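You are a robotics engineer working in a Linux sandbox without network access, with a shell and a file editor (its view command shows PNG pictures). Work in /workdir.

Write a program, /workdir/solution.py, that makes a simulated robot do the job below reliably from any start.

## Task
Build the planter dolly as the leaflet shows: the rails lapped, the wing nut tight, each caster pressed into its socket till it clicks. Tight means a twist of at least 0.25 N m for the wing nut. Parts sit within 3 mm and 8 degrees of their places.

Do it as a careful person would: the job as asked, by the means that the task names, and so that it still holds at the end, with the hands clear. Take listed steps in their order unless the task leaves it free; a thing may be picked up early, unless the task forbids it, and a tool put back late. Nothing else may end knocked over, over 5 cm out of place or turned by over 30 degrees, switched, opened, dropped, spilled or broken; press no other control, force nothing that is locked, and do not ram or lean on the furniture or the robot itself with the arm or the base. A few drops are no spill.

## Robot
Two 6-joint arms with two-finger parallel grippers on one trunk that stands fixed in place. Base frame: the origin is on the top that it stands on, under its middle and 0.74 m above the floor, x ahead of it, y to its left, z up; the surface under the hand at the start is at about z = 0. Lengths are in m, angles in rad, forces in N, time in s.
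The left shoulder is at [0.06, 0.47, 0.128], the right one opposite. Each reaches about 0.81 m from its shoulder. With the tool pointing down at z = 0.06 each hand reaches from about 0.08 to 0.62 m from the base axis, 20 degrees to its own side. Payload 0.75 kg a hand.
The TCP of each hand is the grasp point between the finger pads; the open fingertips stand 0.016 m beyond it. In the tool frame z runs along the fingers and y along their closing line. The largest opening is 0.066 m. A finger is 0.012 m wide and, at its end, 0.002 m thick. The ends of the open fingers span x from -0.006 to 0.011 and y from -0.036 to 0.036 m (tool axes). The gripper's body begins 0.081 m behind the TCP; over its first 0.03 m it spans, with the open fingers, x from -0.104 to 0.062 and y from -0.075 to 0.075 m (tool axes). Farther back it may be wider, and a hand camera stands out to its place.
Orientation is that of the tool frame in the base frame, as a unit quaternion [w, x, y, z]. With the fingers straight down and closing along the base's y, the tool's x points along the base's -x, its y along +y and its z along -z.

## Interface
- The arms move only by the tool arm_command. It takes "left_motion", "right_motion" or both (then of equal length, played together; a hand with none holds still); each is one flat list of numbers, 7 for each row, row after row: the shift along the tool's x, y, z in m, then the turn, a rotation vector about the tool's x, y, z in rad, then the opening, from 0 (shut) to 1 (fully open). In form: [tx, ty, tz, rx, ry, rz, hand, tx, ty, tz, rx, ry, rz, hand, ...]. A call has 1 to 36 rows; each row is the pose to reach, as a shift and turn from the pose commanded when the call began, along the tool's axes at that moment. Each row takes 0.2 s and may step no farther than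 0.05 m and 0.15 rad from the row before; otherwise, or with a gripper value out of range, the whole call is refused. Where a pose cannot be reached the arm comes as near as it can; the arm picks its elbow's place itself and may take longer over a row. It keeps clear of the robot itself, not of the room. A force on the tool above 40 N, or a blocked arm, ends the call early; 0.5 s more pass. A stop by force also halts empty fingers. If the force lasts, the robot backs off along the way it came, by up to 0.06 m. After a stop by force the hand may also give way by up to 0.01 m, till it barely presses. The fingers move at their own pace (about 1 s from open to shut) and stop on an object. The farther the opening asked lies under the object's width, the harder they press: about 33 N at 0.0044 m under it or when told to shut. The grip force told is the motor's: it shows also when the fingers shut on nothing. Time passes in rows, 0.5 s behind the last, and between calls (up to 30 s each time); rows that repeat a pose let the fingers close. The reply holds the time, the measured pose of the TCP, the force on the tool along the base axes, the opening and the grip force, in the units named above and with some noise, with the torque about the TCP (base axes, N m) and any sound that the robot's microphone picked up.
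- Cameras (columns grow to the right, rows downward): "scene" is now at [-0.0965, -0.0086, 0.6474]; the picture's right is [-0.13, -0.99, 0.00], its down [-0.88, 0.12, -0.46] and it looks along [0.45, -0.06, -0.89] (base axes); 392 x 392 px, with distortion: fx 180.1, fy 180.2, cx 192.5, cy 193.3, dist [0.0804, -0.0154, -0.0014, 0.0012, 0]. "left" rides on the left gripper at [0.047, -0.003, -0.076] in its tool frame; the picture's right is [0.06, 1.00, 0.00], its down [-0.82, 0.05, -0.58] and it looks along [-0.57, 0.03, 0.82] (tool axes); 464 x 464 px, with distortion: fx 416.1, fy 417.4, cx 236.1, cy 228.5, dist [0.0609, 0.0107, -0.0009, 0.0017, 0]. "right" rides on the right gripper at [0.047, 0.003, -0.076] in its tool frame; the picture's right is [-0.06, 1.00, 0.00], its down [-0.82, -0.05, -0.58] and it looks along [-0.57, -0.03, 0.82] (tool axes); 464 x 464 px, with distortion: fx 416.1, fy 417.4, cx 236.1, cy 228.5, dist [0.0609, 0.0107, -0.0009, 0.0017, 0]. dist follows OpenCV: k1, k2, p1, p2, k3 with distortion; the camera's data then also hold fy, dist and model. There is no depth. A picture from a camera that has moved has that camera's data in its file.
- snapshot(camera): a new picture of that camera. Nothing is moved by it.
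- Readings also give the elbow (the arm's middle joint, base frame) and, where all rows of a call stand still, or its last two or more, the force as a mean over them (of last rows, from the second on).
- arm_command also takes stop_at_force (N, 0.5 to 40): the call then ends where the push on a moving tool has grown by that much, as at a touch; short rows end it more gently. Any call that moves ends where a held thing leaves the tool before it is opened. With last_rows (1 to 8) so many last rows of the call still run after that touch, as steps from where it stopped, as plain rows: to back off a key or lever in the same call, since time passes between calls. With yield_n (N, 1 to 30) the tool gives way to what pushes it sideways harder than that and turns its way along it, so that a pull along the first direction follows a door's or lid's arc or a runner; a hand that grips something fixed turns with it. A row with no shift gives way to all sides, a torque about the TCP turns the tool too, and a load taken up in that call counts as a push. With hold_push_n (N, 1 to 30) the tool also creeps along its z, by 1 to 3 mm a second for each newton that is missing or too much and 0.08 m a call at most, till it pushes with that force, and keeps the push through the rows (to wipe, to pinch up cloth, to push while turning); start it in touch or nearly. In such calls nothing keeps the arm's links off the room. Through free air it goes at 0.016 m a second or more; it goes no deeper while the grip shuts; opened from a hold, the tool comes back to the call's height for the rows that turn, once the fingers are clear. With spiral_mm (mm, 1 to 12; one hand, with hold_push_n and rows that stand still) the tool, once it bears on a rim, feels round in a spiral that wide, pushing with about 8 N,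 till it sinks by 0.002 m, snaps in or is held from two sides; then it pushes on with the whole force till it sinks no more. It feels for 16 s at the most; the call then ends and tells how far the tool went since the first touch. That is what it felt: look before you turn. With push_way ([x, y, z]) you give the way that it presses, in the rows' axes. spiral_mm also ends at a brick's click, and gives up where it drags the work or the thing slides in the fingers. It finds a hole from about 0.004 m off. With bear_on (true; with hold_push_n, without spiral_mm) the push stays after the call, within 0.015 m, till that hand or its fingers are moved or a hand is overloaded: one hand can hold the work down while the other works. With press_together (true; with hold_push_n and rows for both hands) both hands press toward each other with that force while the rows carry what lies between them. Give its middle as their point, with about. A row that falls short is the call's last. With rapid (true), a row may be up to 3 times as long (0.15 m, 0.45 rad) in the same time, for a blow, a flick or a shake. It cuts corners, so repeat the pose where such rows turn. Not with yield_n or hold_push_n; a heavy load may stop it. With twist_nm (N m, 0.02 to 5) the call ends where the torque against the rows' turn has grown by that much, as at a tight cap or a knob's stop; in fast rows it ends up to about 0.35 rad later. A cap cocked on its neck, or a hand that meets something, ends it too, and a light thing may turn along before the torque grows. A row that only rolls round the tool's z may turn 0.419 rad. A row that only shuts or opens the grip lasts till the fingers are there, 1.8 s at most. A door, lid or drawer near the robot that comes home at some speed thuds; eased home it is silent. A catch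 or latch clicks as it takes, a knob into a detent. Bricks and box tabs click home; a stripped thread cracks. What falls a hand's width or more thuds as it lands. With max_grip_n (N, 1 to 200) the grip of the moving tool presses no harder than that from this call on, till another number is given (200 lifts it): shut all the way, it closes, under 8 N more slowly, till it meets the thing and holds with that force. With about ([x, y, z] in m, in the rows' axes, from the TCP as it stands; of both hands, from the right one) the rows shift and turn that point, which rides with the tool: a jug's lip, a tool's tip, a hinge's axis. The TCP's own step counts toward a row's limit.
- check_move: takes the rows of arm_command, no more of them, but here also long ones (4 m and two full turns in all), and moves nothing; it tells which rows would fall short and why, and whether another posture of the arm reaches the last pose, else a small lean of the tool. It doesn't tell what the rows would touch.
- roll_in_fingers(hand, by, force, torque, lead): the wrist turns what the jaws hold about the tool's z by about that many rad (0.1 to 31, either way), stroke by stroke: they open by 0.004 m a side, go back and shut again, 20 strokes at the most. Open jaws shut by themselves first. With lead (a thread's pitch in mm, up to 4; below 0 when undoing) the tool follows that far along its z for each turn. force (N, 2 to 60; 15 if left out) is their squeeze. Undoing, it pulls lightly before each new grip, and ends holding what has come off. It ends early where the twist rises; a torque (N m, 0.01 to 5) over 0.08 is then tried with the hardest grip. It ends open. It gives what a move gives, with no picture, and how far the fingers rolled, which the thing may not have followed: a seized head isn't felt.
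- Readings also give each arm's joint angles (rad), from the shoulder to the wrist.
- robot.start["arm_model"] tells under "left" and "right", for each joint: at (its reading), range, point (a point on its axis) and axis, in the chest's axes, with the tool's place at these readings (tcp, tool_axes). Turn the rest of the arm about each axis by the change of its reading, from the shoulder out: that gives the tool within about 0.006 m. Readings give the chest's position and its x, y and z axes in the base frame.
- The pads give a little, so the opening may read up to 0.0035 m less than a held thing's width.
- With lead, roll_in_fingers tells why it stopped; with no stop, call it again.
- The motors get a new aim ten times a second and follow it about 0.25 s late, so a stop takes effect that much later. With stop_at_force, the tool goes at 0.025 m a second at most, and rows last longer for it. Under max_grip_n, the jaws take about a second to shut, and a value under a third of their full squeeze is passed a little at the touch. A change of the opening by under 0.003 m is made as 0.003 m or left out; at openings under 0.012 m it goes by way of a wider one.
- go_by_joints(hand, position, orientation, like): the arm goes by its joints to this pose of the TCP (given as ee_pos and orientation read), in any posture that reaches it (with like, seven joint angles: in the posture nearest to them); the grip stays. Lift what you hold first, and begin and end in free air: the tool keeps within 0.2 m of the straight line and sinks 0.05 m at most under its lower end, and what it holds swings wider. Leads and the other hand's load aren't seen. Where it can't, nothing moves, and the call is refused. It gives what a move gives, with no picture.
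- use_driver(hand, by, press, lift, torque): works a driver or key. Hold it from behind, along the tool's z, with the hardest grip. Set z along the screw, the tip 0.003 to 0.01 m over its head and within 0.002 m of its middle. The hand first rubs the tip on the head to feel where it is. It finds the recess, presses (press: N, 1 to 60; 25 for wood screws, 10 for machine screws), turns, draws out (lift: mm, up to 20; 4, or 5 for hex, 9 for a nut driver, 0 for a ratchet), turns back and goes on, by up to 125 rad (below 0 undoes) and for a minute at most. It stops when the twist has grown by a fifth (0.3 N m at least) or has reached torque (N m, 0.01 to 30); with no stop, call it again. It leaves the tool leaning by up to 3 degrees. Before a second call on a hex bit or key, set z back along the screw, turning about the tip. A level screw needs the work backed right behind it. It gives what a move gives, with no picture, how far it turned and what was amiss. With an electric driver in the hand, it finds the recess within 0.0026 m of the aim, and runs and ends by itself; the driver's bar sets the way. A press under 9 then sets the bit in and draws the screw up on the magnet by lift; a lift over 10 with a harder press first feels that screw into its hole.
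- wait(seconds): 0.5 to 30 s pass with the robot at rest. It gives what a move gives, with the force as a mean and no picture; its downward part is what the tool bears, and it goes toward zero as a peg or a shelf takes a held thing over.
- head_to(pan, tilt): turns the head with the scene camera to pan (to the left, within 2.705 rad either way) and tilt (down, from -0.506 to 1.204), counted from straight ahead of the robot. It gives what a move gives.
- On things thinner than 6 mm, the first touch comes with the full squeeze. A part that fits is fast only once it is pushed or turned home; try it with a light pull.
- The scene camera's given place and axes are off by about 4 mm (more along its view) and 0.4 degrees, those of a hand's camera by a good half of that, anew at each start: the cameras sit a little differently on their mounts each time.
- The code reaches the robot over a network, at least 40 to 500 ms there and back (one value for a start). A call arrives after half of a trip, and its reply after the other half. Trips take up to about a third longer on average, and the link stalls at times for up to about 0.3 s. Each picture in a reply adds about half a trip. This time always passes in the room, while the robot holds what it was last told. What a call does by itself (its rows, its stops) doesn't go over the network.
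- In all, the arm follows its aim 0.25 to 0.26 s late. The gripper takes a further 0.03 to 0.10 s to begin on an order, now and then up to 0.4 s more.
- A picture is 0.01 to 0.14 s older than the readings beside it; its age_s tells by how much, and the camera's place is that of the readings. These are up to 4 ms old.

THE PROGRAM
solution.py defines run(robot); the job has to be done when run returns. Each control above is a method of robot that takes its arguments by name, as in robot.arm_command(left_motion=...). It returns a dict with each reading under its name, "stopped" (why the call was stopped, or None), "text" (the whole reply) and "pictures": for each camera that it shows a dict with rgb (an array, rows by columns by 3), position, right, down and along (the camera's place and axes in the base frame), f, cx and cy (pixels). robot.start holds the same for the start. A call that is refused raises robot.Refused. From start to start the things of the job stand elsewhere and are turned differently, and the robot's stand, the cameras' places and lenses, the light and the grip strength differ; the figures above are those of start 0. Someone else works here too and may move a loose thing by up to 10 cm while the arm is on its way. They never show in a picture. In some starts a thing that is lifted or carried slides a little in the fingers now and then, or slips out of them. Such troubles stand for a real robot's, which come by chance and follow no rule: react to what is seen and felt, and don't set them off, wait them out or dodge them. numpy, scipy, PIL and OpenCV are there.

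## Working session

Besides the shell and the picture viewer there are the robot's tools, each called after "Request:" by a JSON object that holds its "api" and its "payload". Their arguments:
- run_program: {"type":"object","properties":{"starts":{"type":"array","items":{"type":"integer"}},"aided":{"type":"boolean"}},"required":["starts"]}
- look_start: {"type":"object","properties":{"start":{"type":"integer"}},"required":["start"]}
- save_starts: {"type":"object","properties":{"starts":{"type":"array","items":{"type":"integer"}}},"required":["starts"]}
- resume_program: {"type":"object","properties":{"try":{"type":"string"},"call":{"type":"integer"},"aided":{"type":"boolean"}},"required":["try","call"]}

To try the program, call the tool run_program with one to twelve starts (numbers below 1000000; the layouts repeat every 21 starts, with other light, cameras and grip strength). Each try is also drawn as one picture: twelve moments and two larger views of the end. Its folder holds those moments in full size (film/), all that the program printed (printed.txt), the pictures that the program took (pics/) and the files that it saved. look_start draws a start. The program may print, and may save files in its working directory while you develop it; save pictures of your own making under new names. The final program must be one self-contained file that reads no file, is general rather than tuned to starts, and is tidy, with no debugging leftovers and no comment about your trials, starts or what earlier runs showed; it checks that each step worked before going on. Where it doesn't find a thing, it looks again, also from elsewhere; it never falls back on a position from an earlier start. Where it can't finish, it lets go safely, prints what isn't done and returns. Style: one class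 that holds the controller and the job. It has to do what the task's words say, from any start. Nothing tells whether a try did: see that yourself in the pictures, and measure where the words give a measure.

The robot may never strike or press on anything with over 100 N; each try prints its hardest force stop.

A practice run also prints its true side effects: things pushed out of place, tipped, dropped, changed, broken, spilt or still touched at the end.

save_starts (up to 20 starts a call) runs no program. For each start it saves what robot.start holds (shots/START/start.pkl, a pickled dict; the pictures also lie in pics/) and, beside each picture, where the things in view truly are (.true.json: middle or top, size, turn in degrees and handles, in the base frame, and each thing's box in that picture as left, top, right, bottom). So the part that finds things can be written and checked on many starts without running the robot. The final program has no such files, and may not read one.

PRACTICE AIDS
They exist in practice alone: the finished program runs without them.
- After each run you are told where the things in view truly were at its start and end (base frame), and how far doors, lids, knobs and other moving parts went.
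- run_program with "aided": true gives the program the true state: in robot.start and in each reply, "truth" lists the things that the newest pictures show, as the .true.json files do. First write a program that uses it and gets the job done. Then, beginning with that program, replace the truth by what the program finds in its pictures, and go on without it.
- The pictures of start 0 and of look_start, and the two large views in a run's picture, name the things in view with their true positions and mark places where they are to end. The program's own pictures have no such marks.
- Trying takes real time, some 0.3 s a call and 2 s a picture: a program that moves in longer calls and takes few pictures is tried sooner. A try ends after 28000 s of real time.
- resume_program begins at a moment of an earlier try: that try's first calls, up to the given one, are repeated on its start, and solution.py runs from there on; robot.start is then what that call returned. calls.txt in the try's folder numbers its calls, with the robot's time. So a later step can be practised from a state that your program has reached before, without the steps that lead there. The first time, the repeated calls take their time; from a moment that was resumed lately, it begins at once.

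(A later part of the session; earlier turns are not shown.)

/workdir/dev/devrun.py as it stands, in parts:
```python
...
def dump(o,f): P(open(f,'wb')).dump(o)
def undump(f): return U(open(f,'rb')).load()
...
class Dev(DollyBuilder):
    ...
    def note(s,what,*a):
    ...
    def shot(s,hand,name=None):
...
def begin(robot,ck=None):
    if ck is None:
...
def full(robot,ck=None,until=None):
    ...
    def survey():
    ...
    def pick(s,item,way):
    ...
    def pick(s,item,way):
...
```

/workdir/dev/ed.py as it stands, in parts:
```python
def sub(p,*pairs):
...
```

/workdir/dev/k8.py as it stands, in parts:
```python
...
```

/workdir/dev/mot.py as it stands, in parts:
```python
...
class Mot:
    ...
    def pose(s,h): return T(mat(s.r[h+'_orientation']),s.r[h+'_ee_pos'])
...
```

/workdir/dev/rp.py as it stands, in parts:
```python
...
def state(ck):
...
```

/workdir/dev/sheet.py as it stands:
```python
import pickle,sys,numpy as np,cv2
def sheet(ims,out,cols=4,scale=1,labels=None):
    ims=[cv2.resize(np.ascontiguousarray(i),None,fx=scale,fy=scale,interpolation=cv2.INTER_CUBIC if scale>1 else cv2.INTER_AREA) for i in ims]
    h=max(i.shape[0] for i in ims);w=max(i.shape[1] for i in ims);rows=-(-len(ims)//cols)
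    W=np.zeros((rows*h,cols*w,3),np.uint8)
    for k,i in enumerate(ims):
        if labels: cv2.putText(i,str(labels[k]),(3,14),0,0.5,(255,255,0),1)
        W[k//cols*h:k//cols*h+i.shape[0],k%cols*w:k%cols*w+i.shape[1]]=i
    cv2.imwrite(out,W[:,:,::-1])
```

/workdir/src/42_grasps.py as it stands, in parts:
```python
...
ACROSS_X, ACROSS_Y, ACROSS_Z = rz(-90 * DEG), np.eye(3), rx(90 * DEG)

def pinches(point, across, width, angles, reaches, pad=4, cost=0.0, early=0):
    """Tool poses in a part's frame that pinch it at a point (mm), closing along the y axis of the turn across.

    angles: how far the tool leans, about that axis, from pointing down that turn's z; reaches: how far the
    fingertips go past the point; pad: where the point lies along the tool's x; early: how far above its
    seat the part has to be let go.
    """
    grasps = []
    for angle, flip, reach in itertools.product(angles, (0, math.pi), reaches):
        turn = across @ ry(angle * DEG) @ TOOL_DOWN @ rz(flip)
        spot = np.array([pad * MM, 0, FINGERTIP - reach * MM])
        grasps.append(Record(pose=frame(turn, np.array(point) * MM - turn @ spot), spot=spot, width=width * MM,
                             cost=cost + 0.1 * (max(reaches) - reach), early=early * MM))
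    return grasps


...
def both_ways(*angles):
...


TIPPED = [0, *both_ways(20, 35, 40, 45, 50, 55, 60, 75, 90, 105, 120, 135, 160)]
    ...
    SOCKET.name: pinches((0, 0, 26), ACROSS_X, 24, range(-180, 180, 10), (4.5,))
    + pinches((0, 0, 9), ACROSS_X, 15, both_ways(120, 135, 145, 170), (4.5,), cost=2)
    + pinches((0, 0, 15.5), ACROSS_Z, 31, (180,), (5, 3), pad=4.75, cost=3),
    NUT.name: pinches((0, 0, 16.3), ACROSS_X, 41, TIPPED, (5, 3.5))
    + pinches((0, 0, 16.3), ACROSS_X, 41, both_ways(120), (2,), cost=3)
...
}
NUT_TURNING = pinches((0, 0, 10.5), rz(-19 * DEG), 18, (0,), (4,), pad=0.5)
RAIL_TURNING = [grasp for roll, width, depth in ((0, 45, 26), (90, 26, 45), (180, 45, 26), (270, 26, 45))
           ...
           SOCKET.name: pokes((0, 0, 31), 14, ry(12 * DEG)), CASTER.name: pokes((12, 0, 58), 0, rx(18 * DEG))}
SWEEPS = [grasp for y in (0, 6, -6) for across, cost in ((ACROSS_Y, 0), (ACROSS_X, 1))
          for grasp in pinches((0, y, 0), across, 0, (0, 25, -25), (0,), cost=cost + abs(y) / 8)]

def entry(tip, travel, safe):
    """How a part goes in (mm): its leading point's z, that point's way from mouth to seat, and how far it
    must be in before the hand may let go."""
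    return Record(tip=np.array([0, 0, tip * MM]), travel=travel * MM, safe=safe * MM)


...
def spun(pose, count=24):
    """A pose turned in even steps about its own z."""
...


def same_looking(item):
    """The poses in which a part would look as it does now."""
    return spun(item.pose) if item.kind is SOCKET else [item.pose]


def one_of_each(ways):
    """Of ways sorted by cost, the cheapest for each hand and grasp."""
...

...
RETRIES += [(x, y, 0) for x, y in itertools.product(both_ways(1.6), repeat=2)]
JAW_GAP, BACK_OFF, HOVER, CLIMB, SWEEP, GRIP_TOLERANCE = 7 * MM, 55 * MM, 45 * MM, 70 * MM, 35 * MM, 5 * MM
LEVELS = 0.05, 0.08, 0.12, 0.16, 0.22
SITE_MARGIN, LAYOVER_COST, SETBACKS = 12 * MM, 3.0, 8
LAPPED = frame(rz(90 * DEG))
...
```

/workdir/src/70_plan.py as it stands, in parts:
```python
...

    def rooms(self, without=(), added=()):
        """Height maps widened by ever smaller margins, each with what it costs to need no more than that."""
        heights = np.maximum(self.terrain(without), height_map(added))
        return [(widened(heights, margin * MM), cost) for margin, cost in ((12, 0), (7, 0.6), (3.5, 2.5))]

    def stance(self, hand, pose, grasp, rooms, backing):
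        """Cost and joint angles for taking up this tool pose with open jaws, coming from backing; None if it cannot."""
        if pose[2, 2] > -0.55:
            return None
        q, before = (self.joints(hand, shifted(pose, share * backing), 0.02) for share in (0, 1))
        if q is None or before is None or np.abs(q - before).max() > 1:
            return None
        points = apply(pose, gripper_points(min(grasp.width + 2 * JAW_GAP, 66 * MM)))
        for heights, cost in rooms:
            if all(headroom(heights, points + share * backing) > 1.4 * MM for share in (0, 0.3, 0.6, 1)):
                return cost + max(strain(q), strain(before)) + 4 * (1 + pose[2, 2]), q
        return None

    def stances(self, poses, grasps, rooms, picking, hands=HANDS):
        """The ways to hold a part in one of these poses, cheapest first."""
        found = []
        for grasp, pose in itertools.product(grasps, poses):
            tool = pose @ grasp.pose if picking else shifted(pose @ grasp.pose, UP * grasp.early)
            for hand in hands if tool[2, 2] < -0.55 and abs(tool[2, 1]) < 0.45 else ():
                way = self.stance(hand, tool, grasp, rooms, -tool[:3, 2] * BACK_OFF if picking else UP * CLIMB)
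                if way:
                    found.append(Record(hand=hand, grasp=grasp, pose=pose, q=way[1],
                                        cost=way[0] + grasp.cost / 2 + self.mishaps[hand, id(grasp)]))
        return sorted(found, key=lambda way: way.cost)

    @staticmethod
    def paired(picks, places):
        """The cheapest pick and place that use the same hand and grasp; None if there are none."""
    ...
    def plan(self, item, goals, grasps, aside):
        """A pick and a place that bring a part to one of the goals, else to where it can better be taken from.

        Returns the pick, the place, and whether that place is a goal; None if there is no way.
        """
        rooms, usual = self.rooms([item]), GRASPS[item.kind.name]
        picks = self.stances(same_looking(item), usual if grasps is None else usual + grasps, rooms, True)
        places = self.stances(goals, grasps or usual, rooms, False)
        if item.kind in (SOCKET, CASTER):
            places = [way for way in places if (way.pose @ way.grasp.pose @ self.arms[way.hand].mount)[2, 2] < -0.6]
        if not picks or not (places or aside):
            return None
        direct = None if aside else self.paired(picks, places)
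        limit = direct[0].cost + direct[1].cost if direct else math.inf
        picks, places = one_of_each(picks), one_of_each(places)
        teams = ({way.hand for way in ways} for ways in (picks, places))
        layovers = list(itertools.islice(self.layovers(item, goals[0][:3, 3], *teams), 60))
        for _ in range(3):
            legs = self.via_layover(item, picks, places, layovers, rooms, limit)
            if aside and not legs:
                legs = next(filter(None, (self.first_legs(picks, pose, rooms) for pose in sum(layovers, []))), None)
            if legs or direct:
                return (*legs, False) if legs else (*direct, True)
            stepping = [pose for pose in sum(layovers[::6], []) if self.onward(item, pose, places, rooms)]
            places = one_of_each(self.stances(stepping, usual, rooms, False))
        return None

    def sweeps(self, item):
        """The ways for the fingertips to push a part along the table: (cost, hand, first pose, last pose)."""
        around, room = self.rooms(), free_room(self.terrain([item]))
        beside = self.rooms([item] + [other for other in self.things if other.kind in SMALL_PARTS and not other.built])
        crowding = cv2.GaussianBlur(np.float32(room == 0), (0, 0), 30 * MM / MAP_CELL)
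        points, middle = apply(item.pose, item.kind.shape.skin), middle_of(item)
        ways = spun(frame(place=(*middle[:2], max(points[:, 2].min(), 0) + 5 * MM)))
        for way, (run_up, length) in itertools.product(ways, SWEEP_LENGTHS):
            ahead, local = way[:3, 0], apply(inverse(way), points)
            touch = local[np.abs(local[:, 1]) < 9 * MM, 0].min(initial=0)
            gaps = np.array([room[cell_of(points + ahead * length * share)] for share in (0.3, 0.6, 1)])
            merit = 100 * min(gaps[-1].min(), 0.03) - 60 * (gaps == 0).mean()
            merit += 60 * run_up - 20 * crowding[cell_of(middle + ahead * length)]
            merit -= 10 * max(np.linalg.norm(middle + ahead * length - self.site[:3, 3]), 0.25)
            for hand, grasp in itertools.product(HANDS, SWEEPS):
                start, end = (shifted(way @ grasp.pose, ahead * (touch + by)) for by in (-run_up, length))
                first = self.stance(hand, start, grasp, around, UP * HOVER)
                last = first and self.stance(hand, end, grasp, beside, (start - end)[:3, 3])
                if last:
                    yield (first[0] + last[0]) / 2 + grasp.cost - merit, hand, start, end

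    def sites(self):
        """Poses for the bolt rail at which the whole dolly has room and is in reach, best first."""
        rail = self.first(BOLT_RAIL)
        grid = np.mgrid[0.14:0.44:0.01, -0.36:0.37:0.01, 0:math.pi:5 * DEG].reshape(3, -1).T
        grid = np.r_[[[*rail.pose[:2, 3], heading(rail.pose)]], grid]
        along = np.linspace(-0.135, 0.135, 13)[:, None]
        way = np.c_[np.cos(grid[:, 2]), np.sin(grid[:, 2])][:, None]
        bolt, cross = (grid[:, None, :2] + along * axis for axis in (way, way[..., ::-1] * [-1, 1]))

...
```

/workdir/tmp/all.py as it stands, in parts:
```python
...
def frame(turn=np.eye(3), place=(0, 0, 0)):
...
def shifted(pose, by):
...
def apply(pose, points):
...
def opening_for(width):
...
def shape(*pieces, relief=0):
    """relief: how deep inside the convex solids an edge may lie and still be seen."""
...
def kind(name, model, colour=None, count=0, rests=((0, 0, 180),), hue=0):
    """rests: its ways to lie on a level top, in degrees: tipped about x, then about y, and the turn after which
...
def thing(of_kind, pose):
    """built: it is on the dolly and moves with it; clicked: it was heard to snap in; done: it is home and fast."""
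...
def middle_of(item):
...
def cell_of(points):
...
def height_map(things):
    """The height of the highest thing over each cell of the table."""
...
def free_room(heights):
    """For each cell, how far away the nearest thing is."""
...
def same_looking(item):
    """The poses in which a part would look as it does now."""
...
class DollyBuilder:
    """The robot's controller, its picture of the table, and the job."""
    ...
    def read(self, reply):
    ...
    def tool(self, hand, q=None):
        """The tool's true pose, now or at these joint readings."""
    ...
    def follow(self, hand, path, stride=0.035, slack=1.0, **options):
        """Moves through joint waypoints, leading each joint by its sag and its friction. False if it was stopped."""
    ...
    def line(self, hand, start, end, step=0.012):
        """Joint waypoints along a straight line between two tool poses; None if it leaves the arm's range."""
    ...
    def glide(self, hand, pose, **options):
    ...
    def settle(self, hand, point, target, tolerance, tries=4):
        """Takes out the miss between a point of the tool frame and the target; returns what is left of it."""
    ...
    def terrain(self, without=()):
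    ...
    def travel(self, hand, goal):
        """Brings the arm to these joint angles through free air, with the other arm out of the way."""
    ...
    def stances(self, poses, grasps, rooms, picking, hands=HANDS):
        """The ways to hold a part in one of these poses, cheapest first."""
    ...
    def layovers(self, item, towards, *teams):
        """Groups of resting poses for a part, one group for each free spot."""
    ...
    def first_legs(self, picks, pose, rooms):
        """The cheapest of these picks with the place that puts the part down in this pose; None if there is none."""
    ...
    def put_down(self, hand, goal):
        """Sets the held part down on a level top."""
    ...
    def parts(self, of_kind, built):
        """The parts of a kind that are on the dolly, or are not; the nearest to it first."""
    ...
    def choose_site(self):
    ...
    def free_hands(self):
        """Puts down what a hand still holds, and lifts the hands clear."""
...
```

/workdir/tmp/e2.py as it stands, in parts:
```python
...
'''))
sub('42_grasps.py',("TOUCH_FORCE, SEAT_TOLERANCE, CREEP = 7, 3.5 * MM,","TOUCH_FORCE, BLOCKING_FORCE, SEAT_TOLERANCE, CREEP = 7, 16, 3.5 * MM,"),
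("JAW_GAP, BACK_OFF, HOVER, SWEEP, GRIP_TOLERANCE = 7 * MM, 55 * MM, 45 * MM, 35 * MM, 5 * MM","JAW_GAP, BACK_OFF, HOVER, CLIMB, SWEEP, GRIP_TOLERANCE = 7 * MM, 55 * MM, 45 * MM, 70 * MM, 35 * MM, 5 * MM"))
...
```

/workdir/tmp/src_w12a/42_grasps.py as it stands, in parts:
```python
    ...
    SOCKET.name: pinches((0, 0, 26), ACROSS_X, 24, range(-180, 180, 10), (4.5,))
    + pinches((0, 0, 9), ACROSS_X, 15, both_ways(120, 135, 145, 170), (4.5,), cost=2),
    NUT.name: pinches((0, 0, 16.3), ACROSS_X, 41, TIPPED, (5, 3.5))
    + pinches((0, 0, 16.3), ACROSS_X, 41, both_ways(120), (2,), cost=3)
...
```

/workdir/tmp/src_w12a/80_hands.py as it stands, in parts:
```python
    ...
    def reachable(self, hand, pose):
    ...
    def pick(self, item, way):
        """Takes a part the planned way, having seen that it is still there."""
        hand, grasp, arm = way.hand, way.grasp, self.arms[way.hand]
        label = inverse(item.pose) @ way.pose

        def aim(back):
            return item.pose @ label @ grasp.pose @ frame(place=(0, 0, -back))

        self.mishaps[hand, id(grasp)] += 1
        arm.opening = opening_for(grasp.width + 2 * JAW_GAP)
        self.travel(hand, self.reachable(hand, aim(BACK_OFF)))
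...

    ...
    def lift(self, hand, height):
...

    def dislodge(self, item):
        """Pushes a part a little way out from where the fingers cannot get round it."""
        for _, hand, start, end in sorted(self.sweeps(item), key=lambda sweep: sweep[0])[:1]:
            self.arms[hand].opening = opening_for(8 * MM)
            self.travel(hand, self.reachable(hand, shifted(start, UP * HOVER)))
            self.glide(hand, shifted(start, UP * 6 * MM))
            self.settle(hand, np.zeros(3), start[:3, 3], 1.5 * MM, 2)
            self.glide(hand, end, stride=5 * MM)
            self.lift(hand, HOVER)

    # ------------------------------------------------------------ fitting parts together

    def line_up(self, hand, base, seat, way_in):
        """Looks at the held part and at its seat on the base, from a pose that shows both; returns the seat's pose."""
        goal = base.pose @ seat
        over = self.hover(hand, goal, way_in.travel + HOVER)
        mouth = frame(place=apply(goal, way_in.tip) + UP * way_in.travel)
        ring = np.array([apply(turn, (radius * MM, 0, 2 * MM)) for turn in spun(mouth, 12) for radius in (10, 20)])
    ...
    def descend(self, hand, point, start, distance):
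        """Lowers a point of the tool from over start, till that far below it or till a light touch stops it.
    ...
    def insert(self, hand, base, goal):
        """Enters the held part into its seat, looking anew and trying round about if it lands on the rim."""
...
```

View /workdir/tmp/a.png

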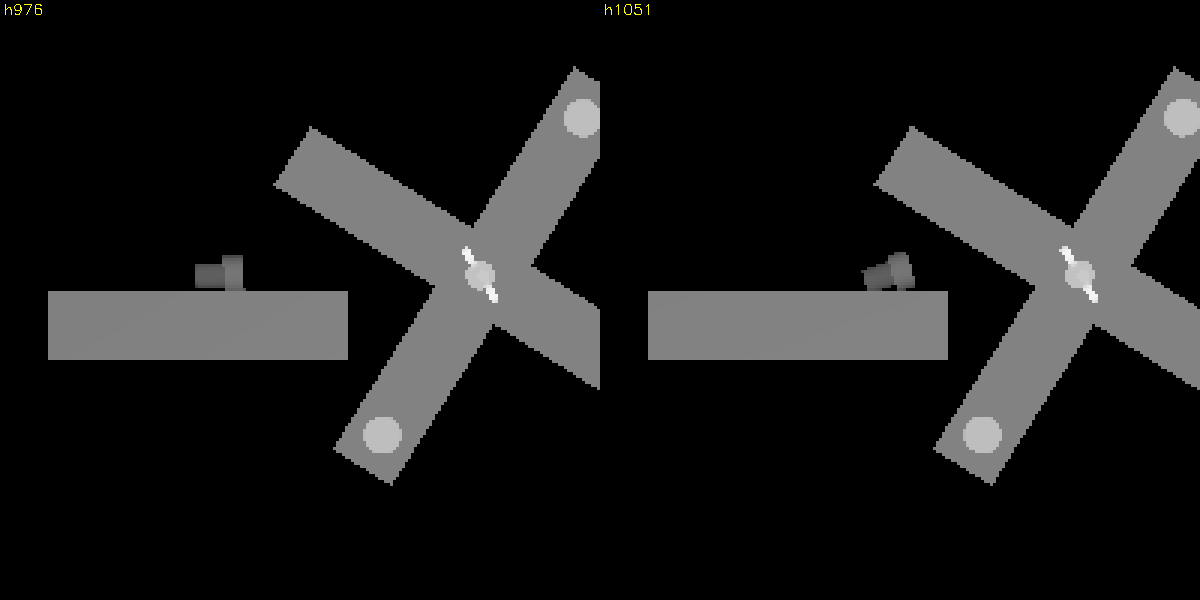

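```bash
cd /workdir/dev; python3 - <<'E'
from ed import sub
sub('42_grasps.py',
("JAW_GAP, BACK_OFF, HOVER, CLIMB, SWEEP, GRIP_TOLERANCE = 7 * MM, 55 * MM, 45 * MM, 70 * MM, 35 * MM, 5 * MM",
 "JAW_GAP, BACK_OFF, HOVER, CLIMB, GRIP_TOLERANCE = 7 * MM, 55 * MM, 45 * MM, 70 * MM, 5 * MM\nSWEEP_LENGTHS = np.array([(25, 35), (25, 55), (15, 35), (15, 20)]) * MM"),
("SETBACKS = 12 * MM, 3.0, 8","SETBACKS = 12 * MM, 3.0, 12")) if 'JAW_GAP, BACK_OFF' in open('../src/42_grasps.py').read() else print('elsewhere')
E
grep -n "JAW_GAP, BACK_OFF" ../src/*; python3 k8.py
```

```text
../src/42_grasps.py:115:JAW_GAP, BACK_OFF, HOVER, CLIMB, GRIP_TOLERANCE = 7 * MM, 55 * MM, 45 * MM, 70 * MM, 5 * MM
[('left', np.float64(6.6), 0.031, array([-0.71, -0.02, -0.71]), array([0.32, 0.13, 0.01])), ('left', np.float64(1.6), 0.031, array([ 0.,  0., -1.]), array([0.39, 0.2 , 0.01]))] 4.9393815994262695
15 [(np.float64(15.2), 'left', array([ 0., 80.])), (np.float64(15.3), 'left', array([ 0., 60.])), (np.float64(15.4), 'left', array([  0., -60.])), (np.float64(15.6), 'left', array([  0., -60.])), (np.float64(16.0), 'left', array([  0., -80.]))] 1.555835485458374
None 0.24882769584655762
1 [(np.float64(22.9), 'left', array([ -9., -34.]))] 1.6136291027069092
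062_start52 [ 369.24 -245.31   23.9 ] 66 [(np.float64(7.4), 'right', array([ 0., 80.])), (np.float64(8.3), 'right', array([ 0., 80.])), (np.float64(8.8), 'right', array([ 0., 80.]))]
062_start52 [ 368.54 -218.44   13.56] 92 [(np.float64(4.9), 'right', array([ 0., 80.])), (np.float64(5.5), 'right', array([ 0., 80.])), (np.float64(6.6), 'right', array([ 0., 80.]))]
059_start52 [280.28 166.     8.57] 294 [(np.float64(3.5), 'left', array([-30.,  52.])), (np.float64(3.5), 'left', array([ 42., -42.])), (np.float64(3.9), 'left', array([-30.,  52.]))]
059_start52 [261.55 187.44   8.86] 87 [(np.float64(1.5), 'left', array([ 69., -40.])), (np.float64(1.5), 'left', array([ 69., -40.])), (np.float64(2.3), 'left', array([-57.,  57.]))]
```

View /workdir/tmp/a.png

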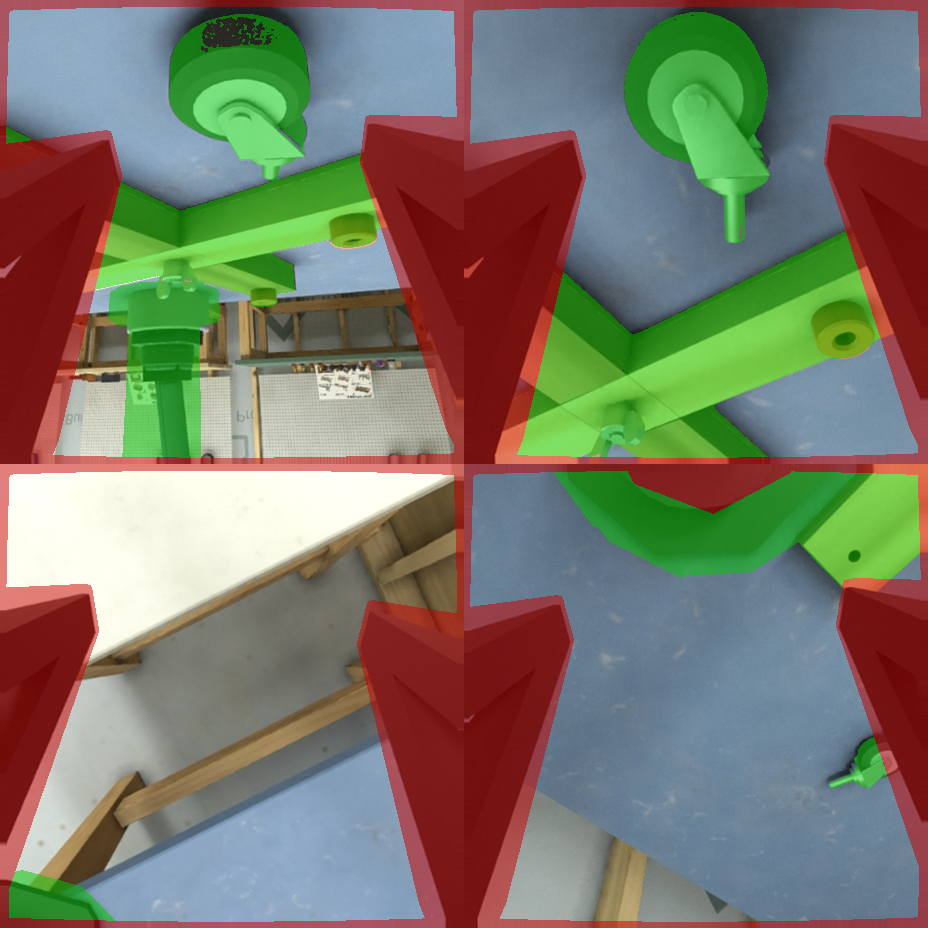

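```bash
cd /workdir; rm -rf tmp/src_w12b; cp -r src tmp/src_w12b; cd dev; python3 - <<'E'
from ed import sub
import re
s=open('../src/70_plan.py').read()
a=s.index('    def sweeps(self, item):');b=s.index('    def sites(self):')
s=s[:a]+'''    def drags(self, item):
        """The ways for the fingertips to drag a part over the table by its top: (cost, hand, first pose, shift)."""
        rooms, room = self.rooms([item]), free_room(self.terrain([item]))
        points, middle = apply(item.pose, item.kind.shape.skin), middle_of(item)
        central = points[np.linalg.norm((points - middle)[:, :2], axis=1) < 22 * MM]
        top = central[central[:, 2] > central[:, 2].max() - 2 * MM].mean(0)
        for way, length in itertools.product(spun(frame(place=top)), (0.03, 0.05)):
            shift = way[:3, 0] * length
            gaps = np.array([room[cell_of(points + shift * share)] for share in (0.15, 0.3, 0.6, 1)])
            merit = 150 * np.minimum(gaps, 0.03).min(1).sum() - 100 * (gaps == 0).mean()
            merit -= 10 * max(np.linalg.norm(middle + shift - self.site[:3, 3]), 0.25)
            for hand, grasp in itertools.product(HANDS, DRAGS):
                first = self.stance(hand, way @ grasp.pose, grasp, rooms, UP * HOVER)
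                last = first and self.stance(hand, shifted(way @ grasp.pose, shift), grasp, rooms, -shift)
                if last:
                    cost = (first[0] + last[0]) / 2 + grasp.cost + self.mishaps[id(grasp)]
                    yield Record(cost=cost - merit, hand=hand, grasp=grasp, pose=way @ grasp.pose, shift=shift)

'''+s[b:]
open('../src/70_plan.py','w').write(s)
s=open('../src/80_hands.py').read()
a=s.index('    def dislodge(self, item):');b=s.index('    # ------------------------------------------------------------ fitting parts')
s=s[:a]+'''    def dislodge(self, item):
        """Drags a part a little way out from where the fingers cannot get round it."""
        for way in sorted(self.drags(item), key=lambda way: way.cost)[:1]:
            hand, spot = way.hand, way.grasp.spot
            self.mishaps[id(way.grasp)] += 1
            self.arms[hand].opening = opening_for(way.grasp.width)
            self.travel(hand, self.reachable(hand, shifted(way.pose, UP * HOVER)))
            self.glide(hand, shifted(way.pose, UP * 10 * MM))
            self.settle(hand, spot, apply(way.pose, spot) + UP * 6 * MM, 1.2 * MM, 3)
            self.descend(hand, spot, apply(way.pose, spot), 0)
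            start = shifted(self.tool(hand), (apply(way.pose, spot) - apply(self.tool(hand), spot)) - UP * DRAG_DEPTH)
            self.note('drag0', hand, apply(self.tool(hand), spot) * 1000, apply(way.pose, spot) * 1000, way.shift * 1000, way.pose[:3, 2])
            self.follow(hand, self.line(hand, start, shifted(start, way.shift), 3 * MM) or [], 3 * MM)
            self.note('drag1', apply(self.tool(hand), spot) * 1000, np.array(self.reply[f'{hand}_contact_force']))
            self.lift(hand, HOVER)

'''+s[b:]
open('../src/80_hands.py','w').write(s)
s=open('../src/42_grasps.py').read()
a=s.index('SWEEPS = ');b=s.index('\n\ndef entry(')
s=s[:a]+'''DRAGS = [grasp for turn, cost in ((ACROSS_X, 0), (rz(-45 * DEG), 0.5), (rz(45 * DEG), 0.5), (ACROSS_Y, 1))
         for grasp in pinches((0, 0, 0), turn, 12, (0, 20, -20), (0,), pad=4.75, cost=cost)]
'''+s[b:]
s=s.replace("SWEEP_LENGTHS = np.array([(25, 35), (25, 55), (15, 35), (15, 20)]) * MM","DRAG_DEPTH = 8 * MM")
open('../src/42_grasps.py','w').write(s)
E
cat > k9.py <<'E'
from rp import *
for run,ck,k in (('063_start64',976,SOCKET),('063_start64',1051,SOCKET),('062_start52',1297,CASTER),('062_start52',1373,CASTER),('059_start52',368,NUT),('059_start52',444,NUT)):
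    b=state(run+f'/ck{ck}.pkl');b.mishaps=Counter();it=b.parts(k,False)[0]
    t=time.time();S=sorted(b.drags(it),key=lambda s:s.cost);print(run,middle_of(it)*1000,len(S),[(round(s.cost,1),s.hand,(s.shift[:2]*1000).round(),(apply(s.pose,s.grasp.spot)*1000).round()) for s in S[:2]],time.time()-t)
E
python3 k9.py; cd ..; cat > solution.py <<'E'
import sys; sys.path.insert(0,'/workdir/dev')
from devrun import *
def run(robot):
    b=begin(robot,'063_start64/ck1051.pkl');it=b.parts(SOCKET,False)[0]
    b.dislodge(it);b.shot('left')
E
```

```text
063_start64 [315.59 112.45  11.67] 18 [(np.float64(-4.5), 'left', array([50.,  0.]), array([315., 103.,  23.])), (np.float64(-4.4), 'left', array([50.,  0.]), array([315., 103.,  23.]))] 0.5013113021850586
063_start64 [315.83  66.89  11.57] 38 [(np.float64(-4.3), 'left', array([35., 35.]), array([318.,  57.,  23.])), (np.float64(-4.3), 'left', array([35., 35.]), array([318.,  57.,  23.]))] 0.591526985168457
062_start52 [ 369.24 -245.31   23.9 ] 1064 [(np.float64(-8.8), 'right', array([50.,  0.]), array([ 367., -229.,   43.])), (np.float64(-8.8), 'right', array([50.,  0.]), array([ 367., -229.,   43.]))] 0.82904052734375
062_start52 [ 368.54 -218.44   13.56] 142 [(np.float64(-8.1), 'right', array([50.,  0.]), array([ 374., -219.,   27.])), (np.float64(-7.9), 'right', array([50.,  0.]), array([ 374., -219.,   27.]))] 0.5731186866760254
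059_start52 [280.28 166.     8.57] 505 [(np.float64(-13.2), 'left', array([48., 13.]), array([282., 171.,  17.])), (np.float64(-12.9), 'left', array([48., 13.]), array([282., 171.,  17.]))] 0.8252780437469482
059_start52 [261.55 187.44   8.86] 171 [(np.float64(-11.0), 'left', array([ 48., -13.]), array([257., 190.,  17.])), (np.float64(-11.0), 'left', array([ 48., -13.]), array([257., 190.,  17.]))] 0.7317354679107666
```

Request:
{"api": "resume_program", "payload": {"try": "runs/063_start64", "call": 1051}}

```text
start 64: the program ran to its end; ended at 1970 s after 13 calls; force stops 0; side effects: none; picture: runs/064_start64/film.png
truly, at the start (base frame, m): bolt rail middle [0.344, -0.16, 0.02], turned 4.0 degrees; cross rail middle [0.207, 0.09, 0.013], turned -87.0 degrees; caster socket middle [0.117, 0.043, 0.016], turned -108.0 degrees; caster socket middle [0.415, 0.235, 0.016], turned 32.0 degrees; caster socket middle [0.29, -0.055, 0.016], turned 174.0 degrees; caster socket middle [0.326, -0.222, 0.016], turned -10.0 degrees; wing nut middle [0.094, -0.204, 0.009], turned 131.0 degrees; stem caster middle [0.32, -0.588, 0.013], turned -62.0 degrees; stem caster middle [0.507, -0.375, 0.013], turned -33.0 degrees; stem caster middle [0.301, -0.269, 0.013], turned 83.0 degrees; stem caster middle [0.531, -0.485, 0.013], turned -65.0 degrees; socket block middle [0.28, 0.125, 0.013], turned -90.0 degrees; caster block middle [0.32, -0.455, 0.018], turned -90.0 degrees; caster block middle [0.215, -0.415, 0.018], turned -90.0 degrees; leaflet middle [0.634, -0.063, 0.133], turned -94.0 degrees
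truly, at the end (base frame, m): bolt rail middle [0.312, -0.065, 0.02], turned -122.0 degrees; cross rail middle [0.312, -0.064, 0.013], turned -32.0 degrees; caster socket middle [0.418, -0.131, 0.023], turned -140.0 degrees; caster socket middle [0.313, 0.071, 0.01], turned -172.0 degrees; caster socket middle [0.207, 0.003, 0.023], turned -99.0 degrees; caster socket middle [0.246, -0.17, 0.023], turned 2.0 degrees; wing nut middle [0.312, -0.065, 0.038], turned 43.0 degrees; stem caster middle [0.32, -0.588, 0.013], turned -62.0 degrees; stem caster middle [0.507, -0.375, 0.013], turned -33.0 degrees; stem caster middle [0.301, -0.269, 0.013], turned 83.0 degrees; stem caster middle [0.531, -0.485, 0.013], turned -65.0 degrees; socket block middle [0.28, 0.125, 0.013], turned -90.0 degrees; caster block middle [0.32, -0.455, 0.018], turned -90.0 degrees; caster block middle [0.215, -0.415, 0.018], turned -90.0 degrees; leaflet middle [0.634, -0.063, 0.133], turned -94.0 degrees
#1060 drag0 left [318.34  57.53  24.15] [318.1   57.47  23.08] [35.36 35.36  0.  ] [-0.34 -0.   -0.94]
#1061 drag1 [352.29  92.73  16.93] [ 3.6 -2.9 -1.8]
```

```bash
cd /workdir; cp tmp/src_w12b/*.py src/; cd dev; python3 - <<'E'
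from ed import sub
sub('70_plan.py',
("            merit += 60 * run_up - 20 * crowding[cell_of(middle + ahead * length)]\n",
 "            merit += 60 * run_up - 20 * crowding[cell_of(middle + ahead * length)] + CHANCE.normal(0, 0.4)\n"))
sub('80_hands.py',("            self.glide(hand, end, stride=5 * MM)\n","            self.note('sweep', hand, start[:3, 3] * 1000, end[:3, 3] * 1000)\n            self.glide(hand, end, stride=5 * MM)\n"))
E
cd ..; cat > solution.py <<'E'
import sys; sys.path.insert(0,'/workdir/dev')
from devrun import *
def run(robot):
    Dev.quiet+=('wiggle',)
    adv=DollyBuilder.advance
    DollyBuilder.advance=lambda s: sum(i.kind is SOCKET and i.done for i in s.things)<4 and adv(s)
    full(robot,'063_start64/ck1051.pkl')
E
```

```text
(no output)
```

Request:
{"api": "resume_program", "payload": {"try": "runs/063_start64", "call": 1051}}

```text
start 64: the program ran to its end; ended at 3656 s after 788 calls; force stops 0; side effects: none; picture: runs/065_start64/film.png
truly, at the start (base frame, m): bolt rail middle [0.344, -0.16, 0.02], turned 4.0 degrees; cross rail middle [0.207, 0.09, 0.013], turned -87.0 degrees; caster socket middle [0.117, 0.043, 0.016], turned -108.0 degrees; caster socket middle [0.415, 0.235, 0.016], turned 32.0 degrees; caster socket middle [0.29, -0.055, 0.016], turned 174.0 degrees; caster socket middle [0.326, -0.222, 0.016], turned -10.0 degrees; wing nut middle [0.094, -0.204, 0.009], turned 131.0 degrees; stem caster middle [0.32, -0.588, 0.013], turned -62.0 degrees; stem caster middle [0.507, -0.375, 0.013], turned -33.0 degrees; stem caster middle [0.301, -0.269, 0.013], turned 83.0 degrees; stem caster middle [0.531, -0.485, 0.013], turned -65.0 degrees; socket block middle [0.28, 0.125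, 0.013], turned -90.0 degrees; caster block middle [0.32, -0.455, 0.018], turned -90.0 degrees; caster block middle [0.215, -0.415, 0.018], turned -90.0 degrees; leaflet middle [0.634, -0.063, 0.133], turned -94.0 degrees
truly, at the end (base frame, m): bolt rail middle [0.312, -0.065, 0.02], turned -122.0 degrees; cross rail middle [0.312, -0.064, 0.013], turned -32.0 degrees; caster socket middle [0.418, -0.131, 0.023], turned -140.0 degrees; caster socket middle [0.275, 0.008, 0.011], turned 150.0 degrees; caster socket middle [0.207, 0.003, 0.023], turned -99.0 degrees; caster socket middle [0.246, -0.17, 0.023], turned 2.0 degrees; wing nut middle [0.312, -0.065, 0.038], turned 43.0 degrees; stem caster middle [0.32, -0.588, 0.013], turned -62.0 degrees; stem caster middle [0.507, -0.375, 0.013], turned -33.0 degrees; stem caster middle [0.301, -0.269, 0.013], turned 83.0 degrees; stem caster middle [0.531, -0.485, 0.013], turned -65.0 degrees; caster block middle [0.32, -0.455, 0.018], turned -90.0 degrees; caster block middle [0.215, -0.415, 0.018], turned -90.0 degrees
#1056 sweep left [332.84  95.06  21.19] [323.78  61.26  21.19]
Setback: there was no way to move the socket from where it lay
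#1131 sweep left [326.1   83.39  21.29] [317.04  49.59  21.29]
Setback: there was no way to move the socket from where it lay
#1208 sweep left [328.5   67.64  21.62] [298.5   15.68  21.62]
Setback: there was no way to move the socket from where it lay
#1282 sweep right [310.73  40.01  21.52] [293.23   9.7   21.52]
Setback: there was no way to move the socket from where it lay
Setback: there was no way to move the socket from where it lay
Setback: there was no way to move the socket from where it lay
Setback: there was no way to move the socket from where it lay
Setback: there was no way to move the socket from where it lay
Setback: there was no way to move the socket from where it lay
Setback: there was no way to move the socket from where it lay
Setback: there was no way to move the socket from where it lay
Setback: there was no way to move the socket from where it lay
Not fitted: 1 x socket, 4 x caster
#1839 END t=3656 cpu=222
```

```bash
cd /workdir/dev; cat > k10.py <<'E'
"""Monte Carlo: parts fallen against obstacles; share without any pick"""
from rp import *
import os
rng=np.random.default_rng(1)
runs=['063_start64/ck976.pkl','063_start63/ck1022.pkl','059_start52/ck982.pkl']
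for r in ('059_start48','059_start49','059_start53','059_start56','059_start57'):
    cks=sorted(glob.glob(f'/workdir/runs/{r}/ck*.pkl'),key=lambda f:int(f.split('ck')[-1][:-4]));runs.append(cks[7][len('/workdir/runs/'):])
cases=[]
for ck in runs:
    b=state(ck);H=b.terrain();room=free_room(H);c=b.first(BOLT_RAIL).pose[:2,3]
    for k in SMALL_PARTS:
        n=0
        while n<14:
            p=c+rng.normal(size=2)*0.13
            if not(0.1<p[0]<0.5) or not 0<room[cell_of(p)]<0.03: continue
            rest=k.rests[rng.choice({'socket':[1,3],'caster':[0,1],'wing nut':[0,2]}[k.name])]
            pose=frame(rz(rng.uniform(0,6.28)),(*p,0))@rest.pose
            g=room[cell_of(apply(pose,k.shape.skin))].min()
            if 0<g<=0.003: cases.append((ck,k,pose));n+=1
dump(cases,'/workdir/tmp/fallen.pkl');print(len(cases))
E
cat > k11.py <<'E'
from rp import *
cases=undump('/workdir/tmp/fallen.pkl');B={};bad=Counter();n=Counter();ims=[];t=time.time()
for ck,k,pose in cases:
    b=B.setdefault(ck,None) or B.__setitem__(ck,state(ck)) or B[ck];b.mishaps=Counter()
    it=thing(k,pose);n[k.name]+=1
    ok=b.picks(it,GRASPS[k.name]) if hasattr(b,'picks') else b.stances(same_looking(it),GRASPS[k.name],b.rooms([it]),True)
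    if not ok:
        bad[k.name]+=1
        H=np.maximum(b.terrain(),height_map([it])+0.015*(height_map([it])>0));i,j=cell_of(middle_of(it))
        ims.append(np.dstack([cv2.resize(np.uint8(np.clip(H*5000,0,255))[i-40:i+40,j-40:j+40],None,fx=2,fy=2,interpolation=0)]*3))
print(bad,n,time.time()-t)
if ims: sheet([np.pad(i,((2,2),(2,2),(0,0)),constant_values=90) for i in ims[::max(1,len(ims)//42+1)]],'/workdir/tmp/a.png',7,1)
E
python3 k10.py; python3 k11.py
```

```text
336
Counter({'wing nut': 81, 'socket': 49, 'caster': 21}) Counter({'socket': 112, 'caster': 112, 'wing nut': 112}) 17.15769100189209
```

View /workdir/tmp/a.png

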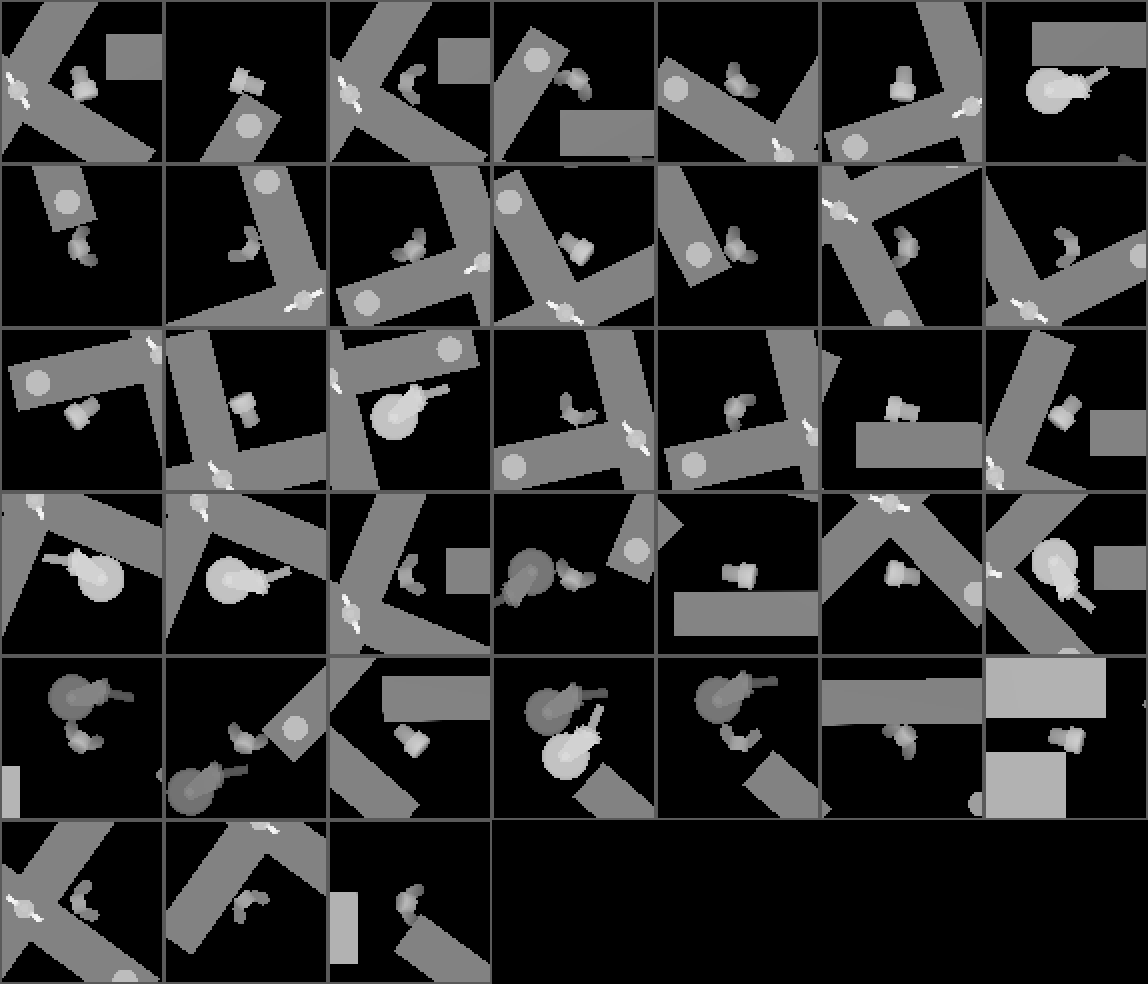

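```bash
cd /workdir/dev; python3 - <<'E'
from ed import sub
sub('42_grasps.py',
('''(4.5,), cost=2)
    + pinches((0, 0, 15.5), ACROSS_Z, 31, (180,), (5, 3), pad=4.75, cost=3),
    NUT''','''(4.5,), cost=2),
    NUT'''),
("pad=4, cost=0.0, early=0):","pad=4, cost=0.0, early=0, gap=7):"),
('''    seat the part has to be let go.
''','''    seat the part has to be let go; gap: how far the open jaws stand off it.
'''),
("early=early * MM))","early=early * MM, gap=gap * MM))"),
('''NUT_TURNING = ''','''

def tight_pinches(point, across, width, angles, reaches):
    return pinches(point, across, width, angles, reaches, pad=4.75, cost=3, gap=3.5)


TIGHT_GRASPS = {
    SOCKET.name: tight_pinches((0, 0, 25), ACROSS_X, 24, both_ways(55, 70, 90, 110, 125), (2.5,))
    + tight_pinches((0, 0, 15.5), ACROSS_Z, 31, (180,), (3,))
    + tight_pinches((0, 11, 25), ACROSS_Z, 12.2, (180,), (2.8,)),
    NUT.name: tight_pinches((0, 0, 16.3), ACROSS_X, 41, TIPPED, (3,))
    + [grasp for angle in (0, 180, *both_ways(15, 30, 150, 165)) for grasp in
       tight_pinches(ACROSS_Z @ ry(angle * DEG) @ UP * 6 + UP * 6.3, ACROSS_Z, 12.6, (angle,), (3.5,))],
    CASTER.name: [grasp for turn in (-15, 0, 20, 40, 60) for grasp in
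                  tight_pinches(AXLE, ry(turn * DEG) @ ACROSS_X, 46, both_ways(55, 70, 90, 110, 125), (3.5,))]
    + [grasp for roll in (0, -22, 22) for z in (-11, -18.5) for grasp in
       tight_pinches((0, 0, z), rz(roll * DEG) @ ACROSS_X, 7.8, both_ways(70, 90, 110, 125), (3.5,))],
}
NUT_TURNING = '''))
sub('70_plan.py',
("    def rooms(self, without=(), added=()):","    def rooms(self, without=(), added=(), margins=((12, 0), (7, 0.6), (3.5, 2.5))):"),
("for margin, cost in ((12, 0), (7, 0.6), (3.5, 2.5))]","for margin, cost in margins]"),
("min(grasp.width + 2 * JAW_GAP, 66 * MM)","min(grasp.width + 2 * grasp.gap, 66 * MM)"),
("abs(tool[2, 1]) < 0.45","abs(tool[2, 1]) < (0.45 if grasp.gap > 5 * MM else 0.6)"),
('''    @staticmethod
    def paired(''','''    def picks(self, item, grasps):
        """The ways to take a part with these grasps or, if it lies too close to something, with tighter ones."""
        poses, close = same_looking(item), ((7, 0), (3.5, 1), (2, 3))
        return (self.stances(poses, grasps, self.rooms([item]), True)
                or self.stances(poses, TIGHT_GRASPS.get(item.kind.name, []), self.rooms([item], (), close), True))

    @staticmethod
    def paired('''),
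("        picks = self.stances(same_looking(item), usual if grasps is None else usual + grasps, rooms, True)","        picks = self.picks(item, usual + (grasps or []))"))
sub('80_hands.py',("opening_for(grasp.width + 2 * JAW_GAP)","opening_for(grasp.width + 2 * grasp.gap)"))
E
python3 k11.py
```

```text
Counter({'wing nut': 37, 'caster': 3}) Counter({'socket': 112, 'caster': 112, 'wing nut': 112}) 20.80586886405945
```

View /workdir/tmp/a.png

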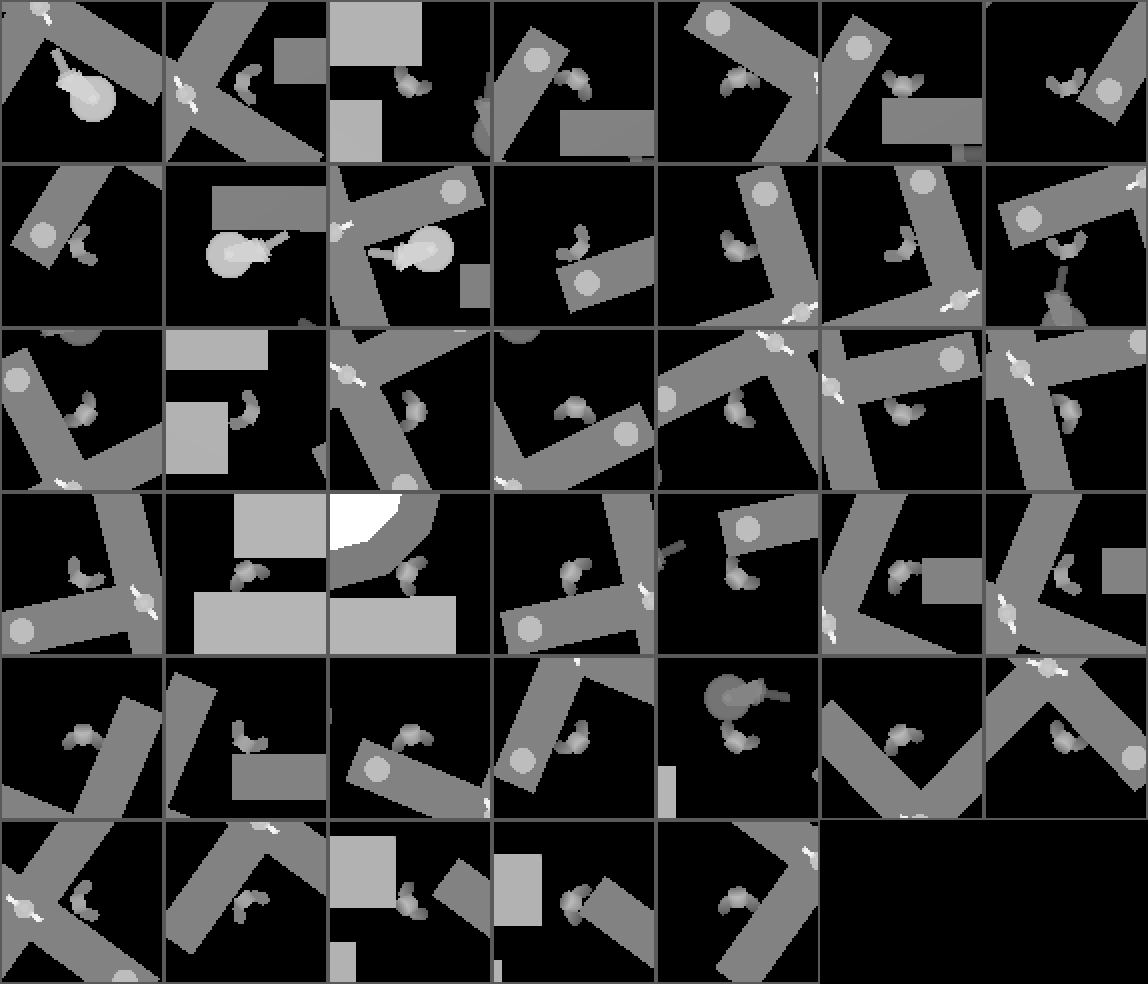

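```bash
cd /workdir/dev; python3 - <<'E'
from ed import sub
sub('42_grasps.py',
('''    + [grasp for angle in (0, 180, *both_ways(15, 30, 150, 165)) for grasp in
''','''    + tight_pinches((0, 2.4, 4.8), ACROSS_X, 17.5, (-90, -110, -125, -145), (0,))
    + [grasp for angle in (180, *both_ways(150, 165)) for grasp in
'''),
("    return spun(item.pose) if item.kind is SOCKET else [item.pose]","    return spun(item.pose, 24 if item.kind is SOCKET else 2 if item.kind is NUT else 1)"))
E
python3 k11.py; cd ..; cat > solution.py <<'E'
import sys; sys.path.insert(0,'/workdir/dev')
from devrun import *
def run(robot):
    b=begin(robot,'063_start58/ck71.pkl');b.choose_site();b.quiet=('settle','feed','sighted')
    T=TIGHT_GRASPS
    def test(it,gs,name):
        rooms=b.rooms([it]);picks=b.stances(same_looking(it),gs,rooms,True)
        if not picks: print('no pick',name);return
        lay=list(itertools.islice(b.layovers(it,middle_of(it),HANDS),20))
        legs=next(filter(None,(b.first_legs(one_of_each(picks),pose,rooms) for pose in sum(lay,[]))),None)
        if not legs: print('no place',name);return
        print('TEST',name,it.pose[2,:3],(legs[0].pose@legs[0].grasp.pose)[:3,2])
        try:
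            b.pick(it,legs[0]);b.put_down(legs[1].hand,legs[1].pose);print('   ok')
        except RuntimeError as e:
            print('   FAIL',e);b.free_hands();b.survey()
    nut=lambda:b.first(NUT)
    W=lambda k,w:[g for g in T[k] if abs(g.width*1000-w)<.1]
    for a in range(2):
        test(nut(),W('wing nut',17.5)[2*a:2*a+2],'hub dia');test(nut(),W('wing nut',12.6)[2*a*2:2*a*2+4],'hub faces')
    test(nut(),W('wing nut',17.5)[4:6],'hub dia 125');test(nut(),W('wing nut',41),'wings')
    s=b.parts(SOCKET,False)[0]
    test(s,[g for g in W('socket',24) if abs(g.pose[2,2])>.5],'flange dia (tipping)')
    s=lambda:min((i for i in b.things if i.kind is SOCKET),key=lambda i:abs(i.pose[2,2]))
    for a in range(2):
        test(s(),W('socket',12.2),'flange faces');test(s(),W('socket',31),'ends')
    c=lambda:b.parts(CASTER,False)[0]
    test(c(),T['caster'][:4],'-15/55');test(c(),T['caster'][96:100],'60/125');test(c(),W('caster',7.8)[12:16],'stem 125')
E
```

```text
Counter({'wing nut': 17, 'caster': 3}) Counter({'socket': 112, 'caster': 112, 'wing nut': 112}) 21.22087836265564
```

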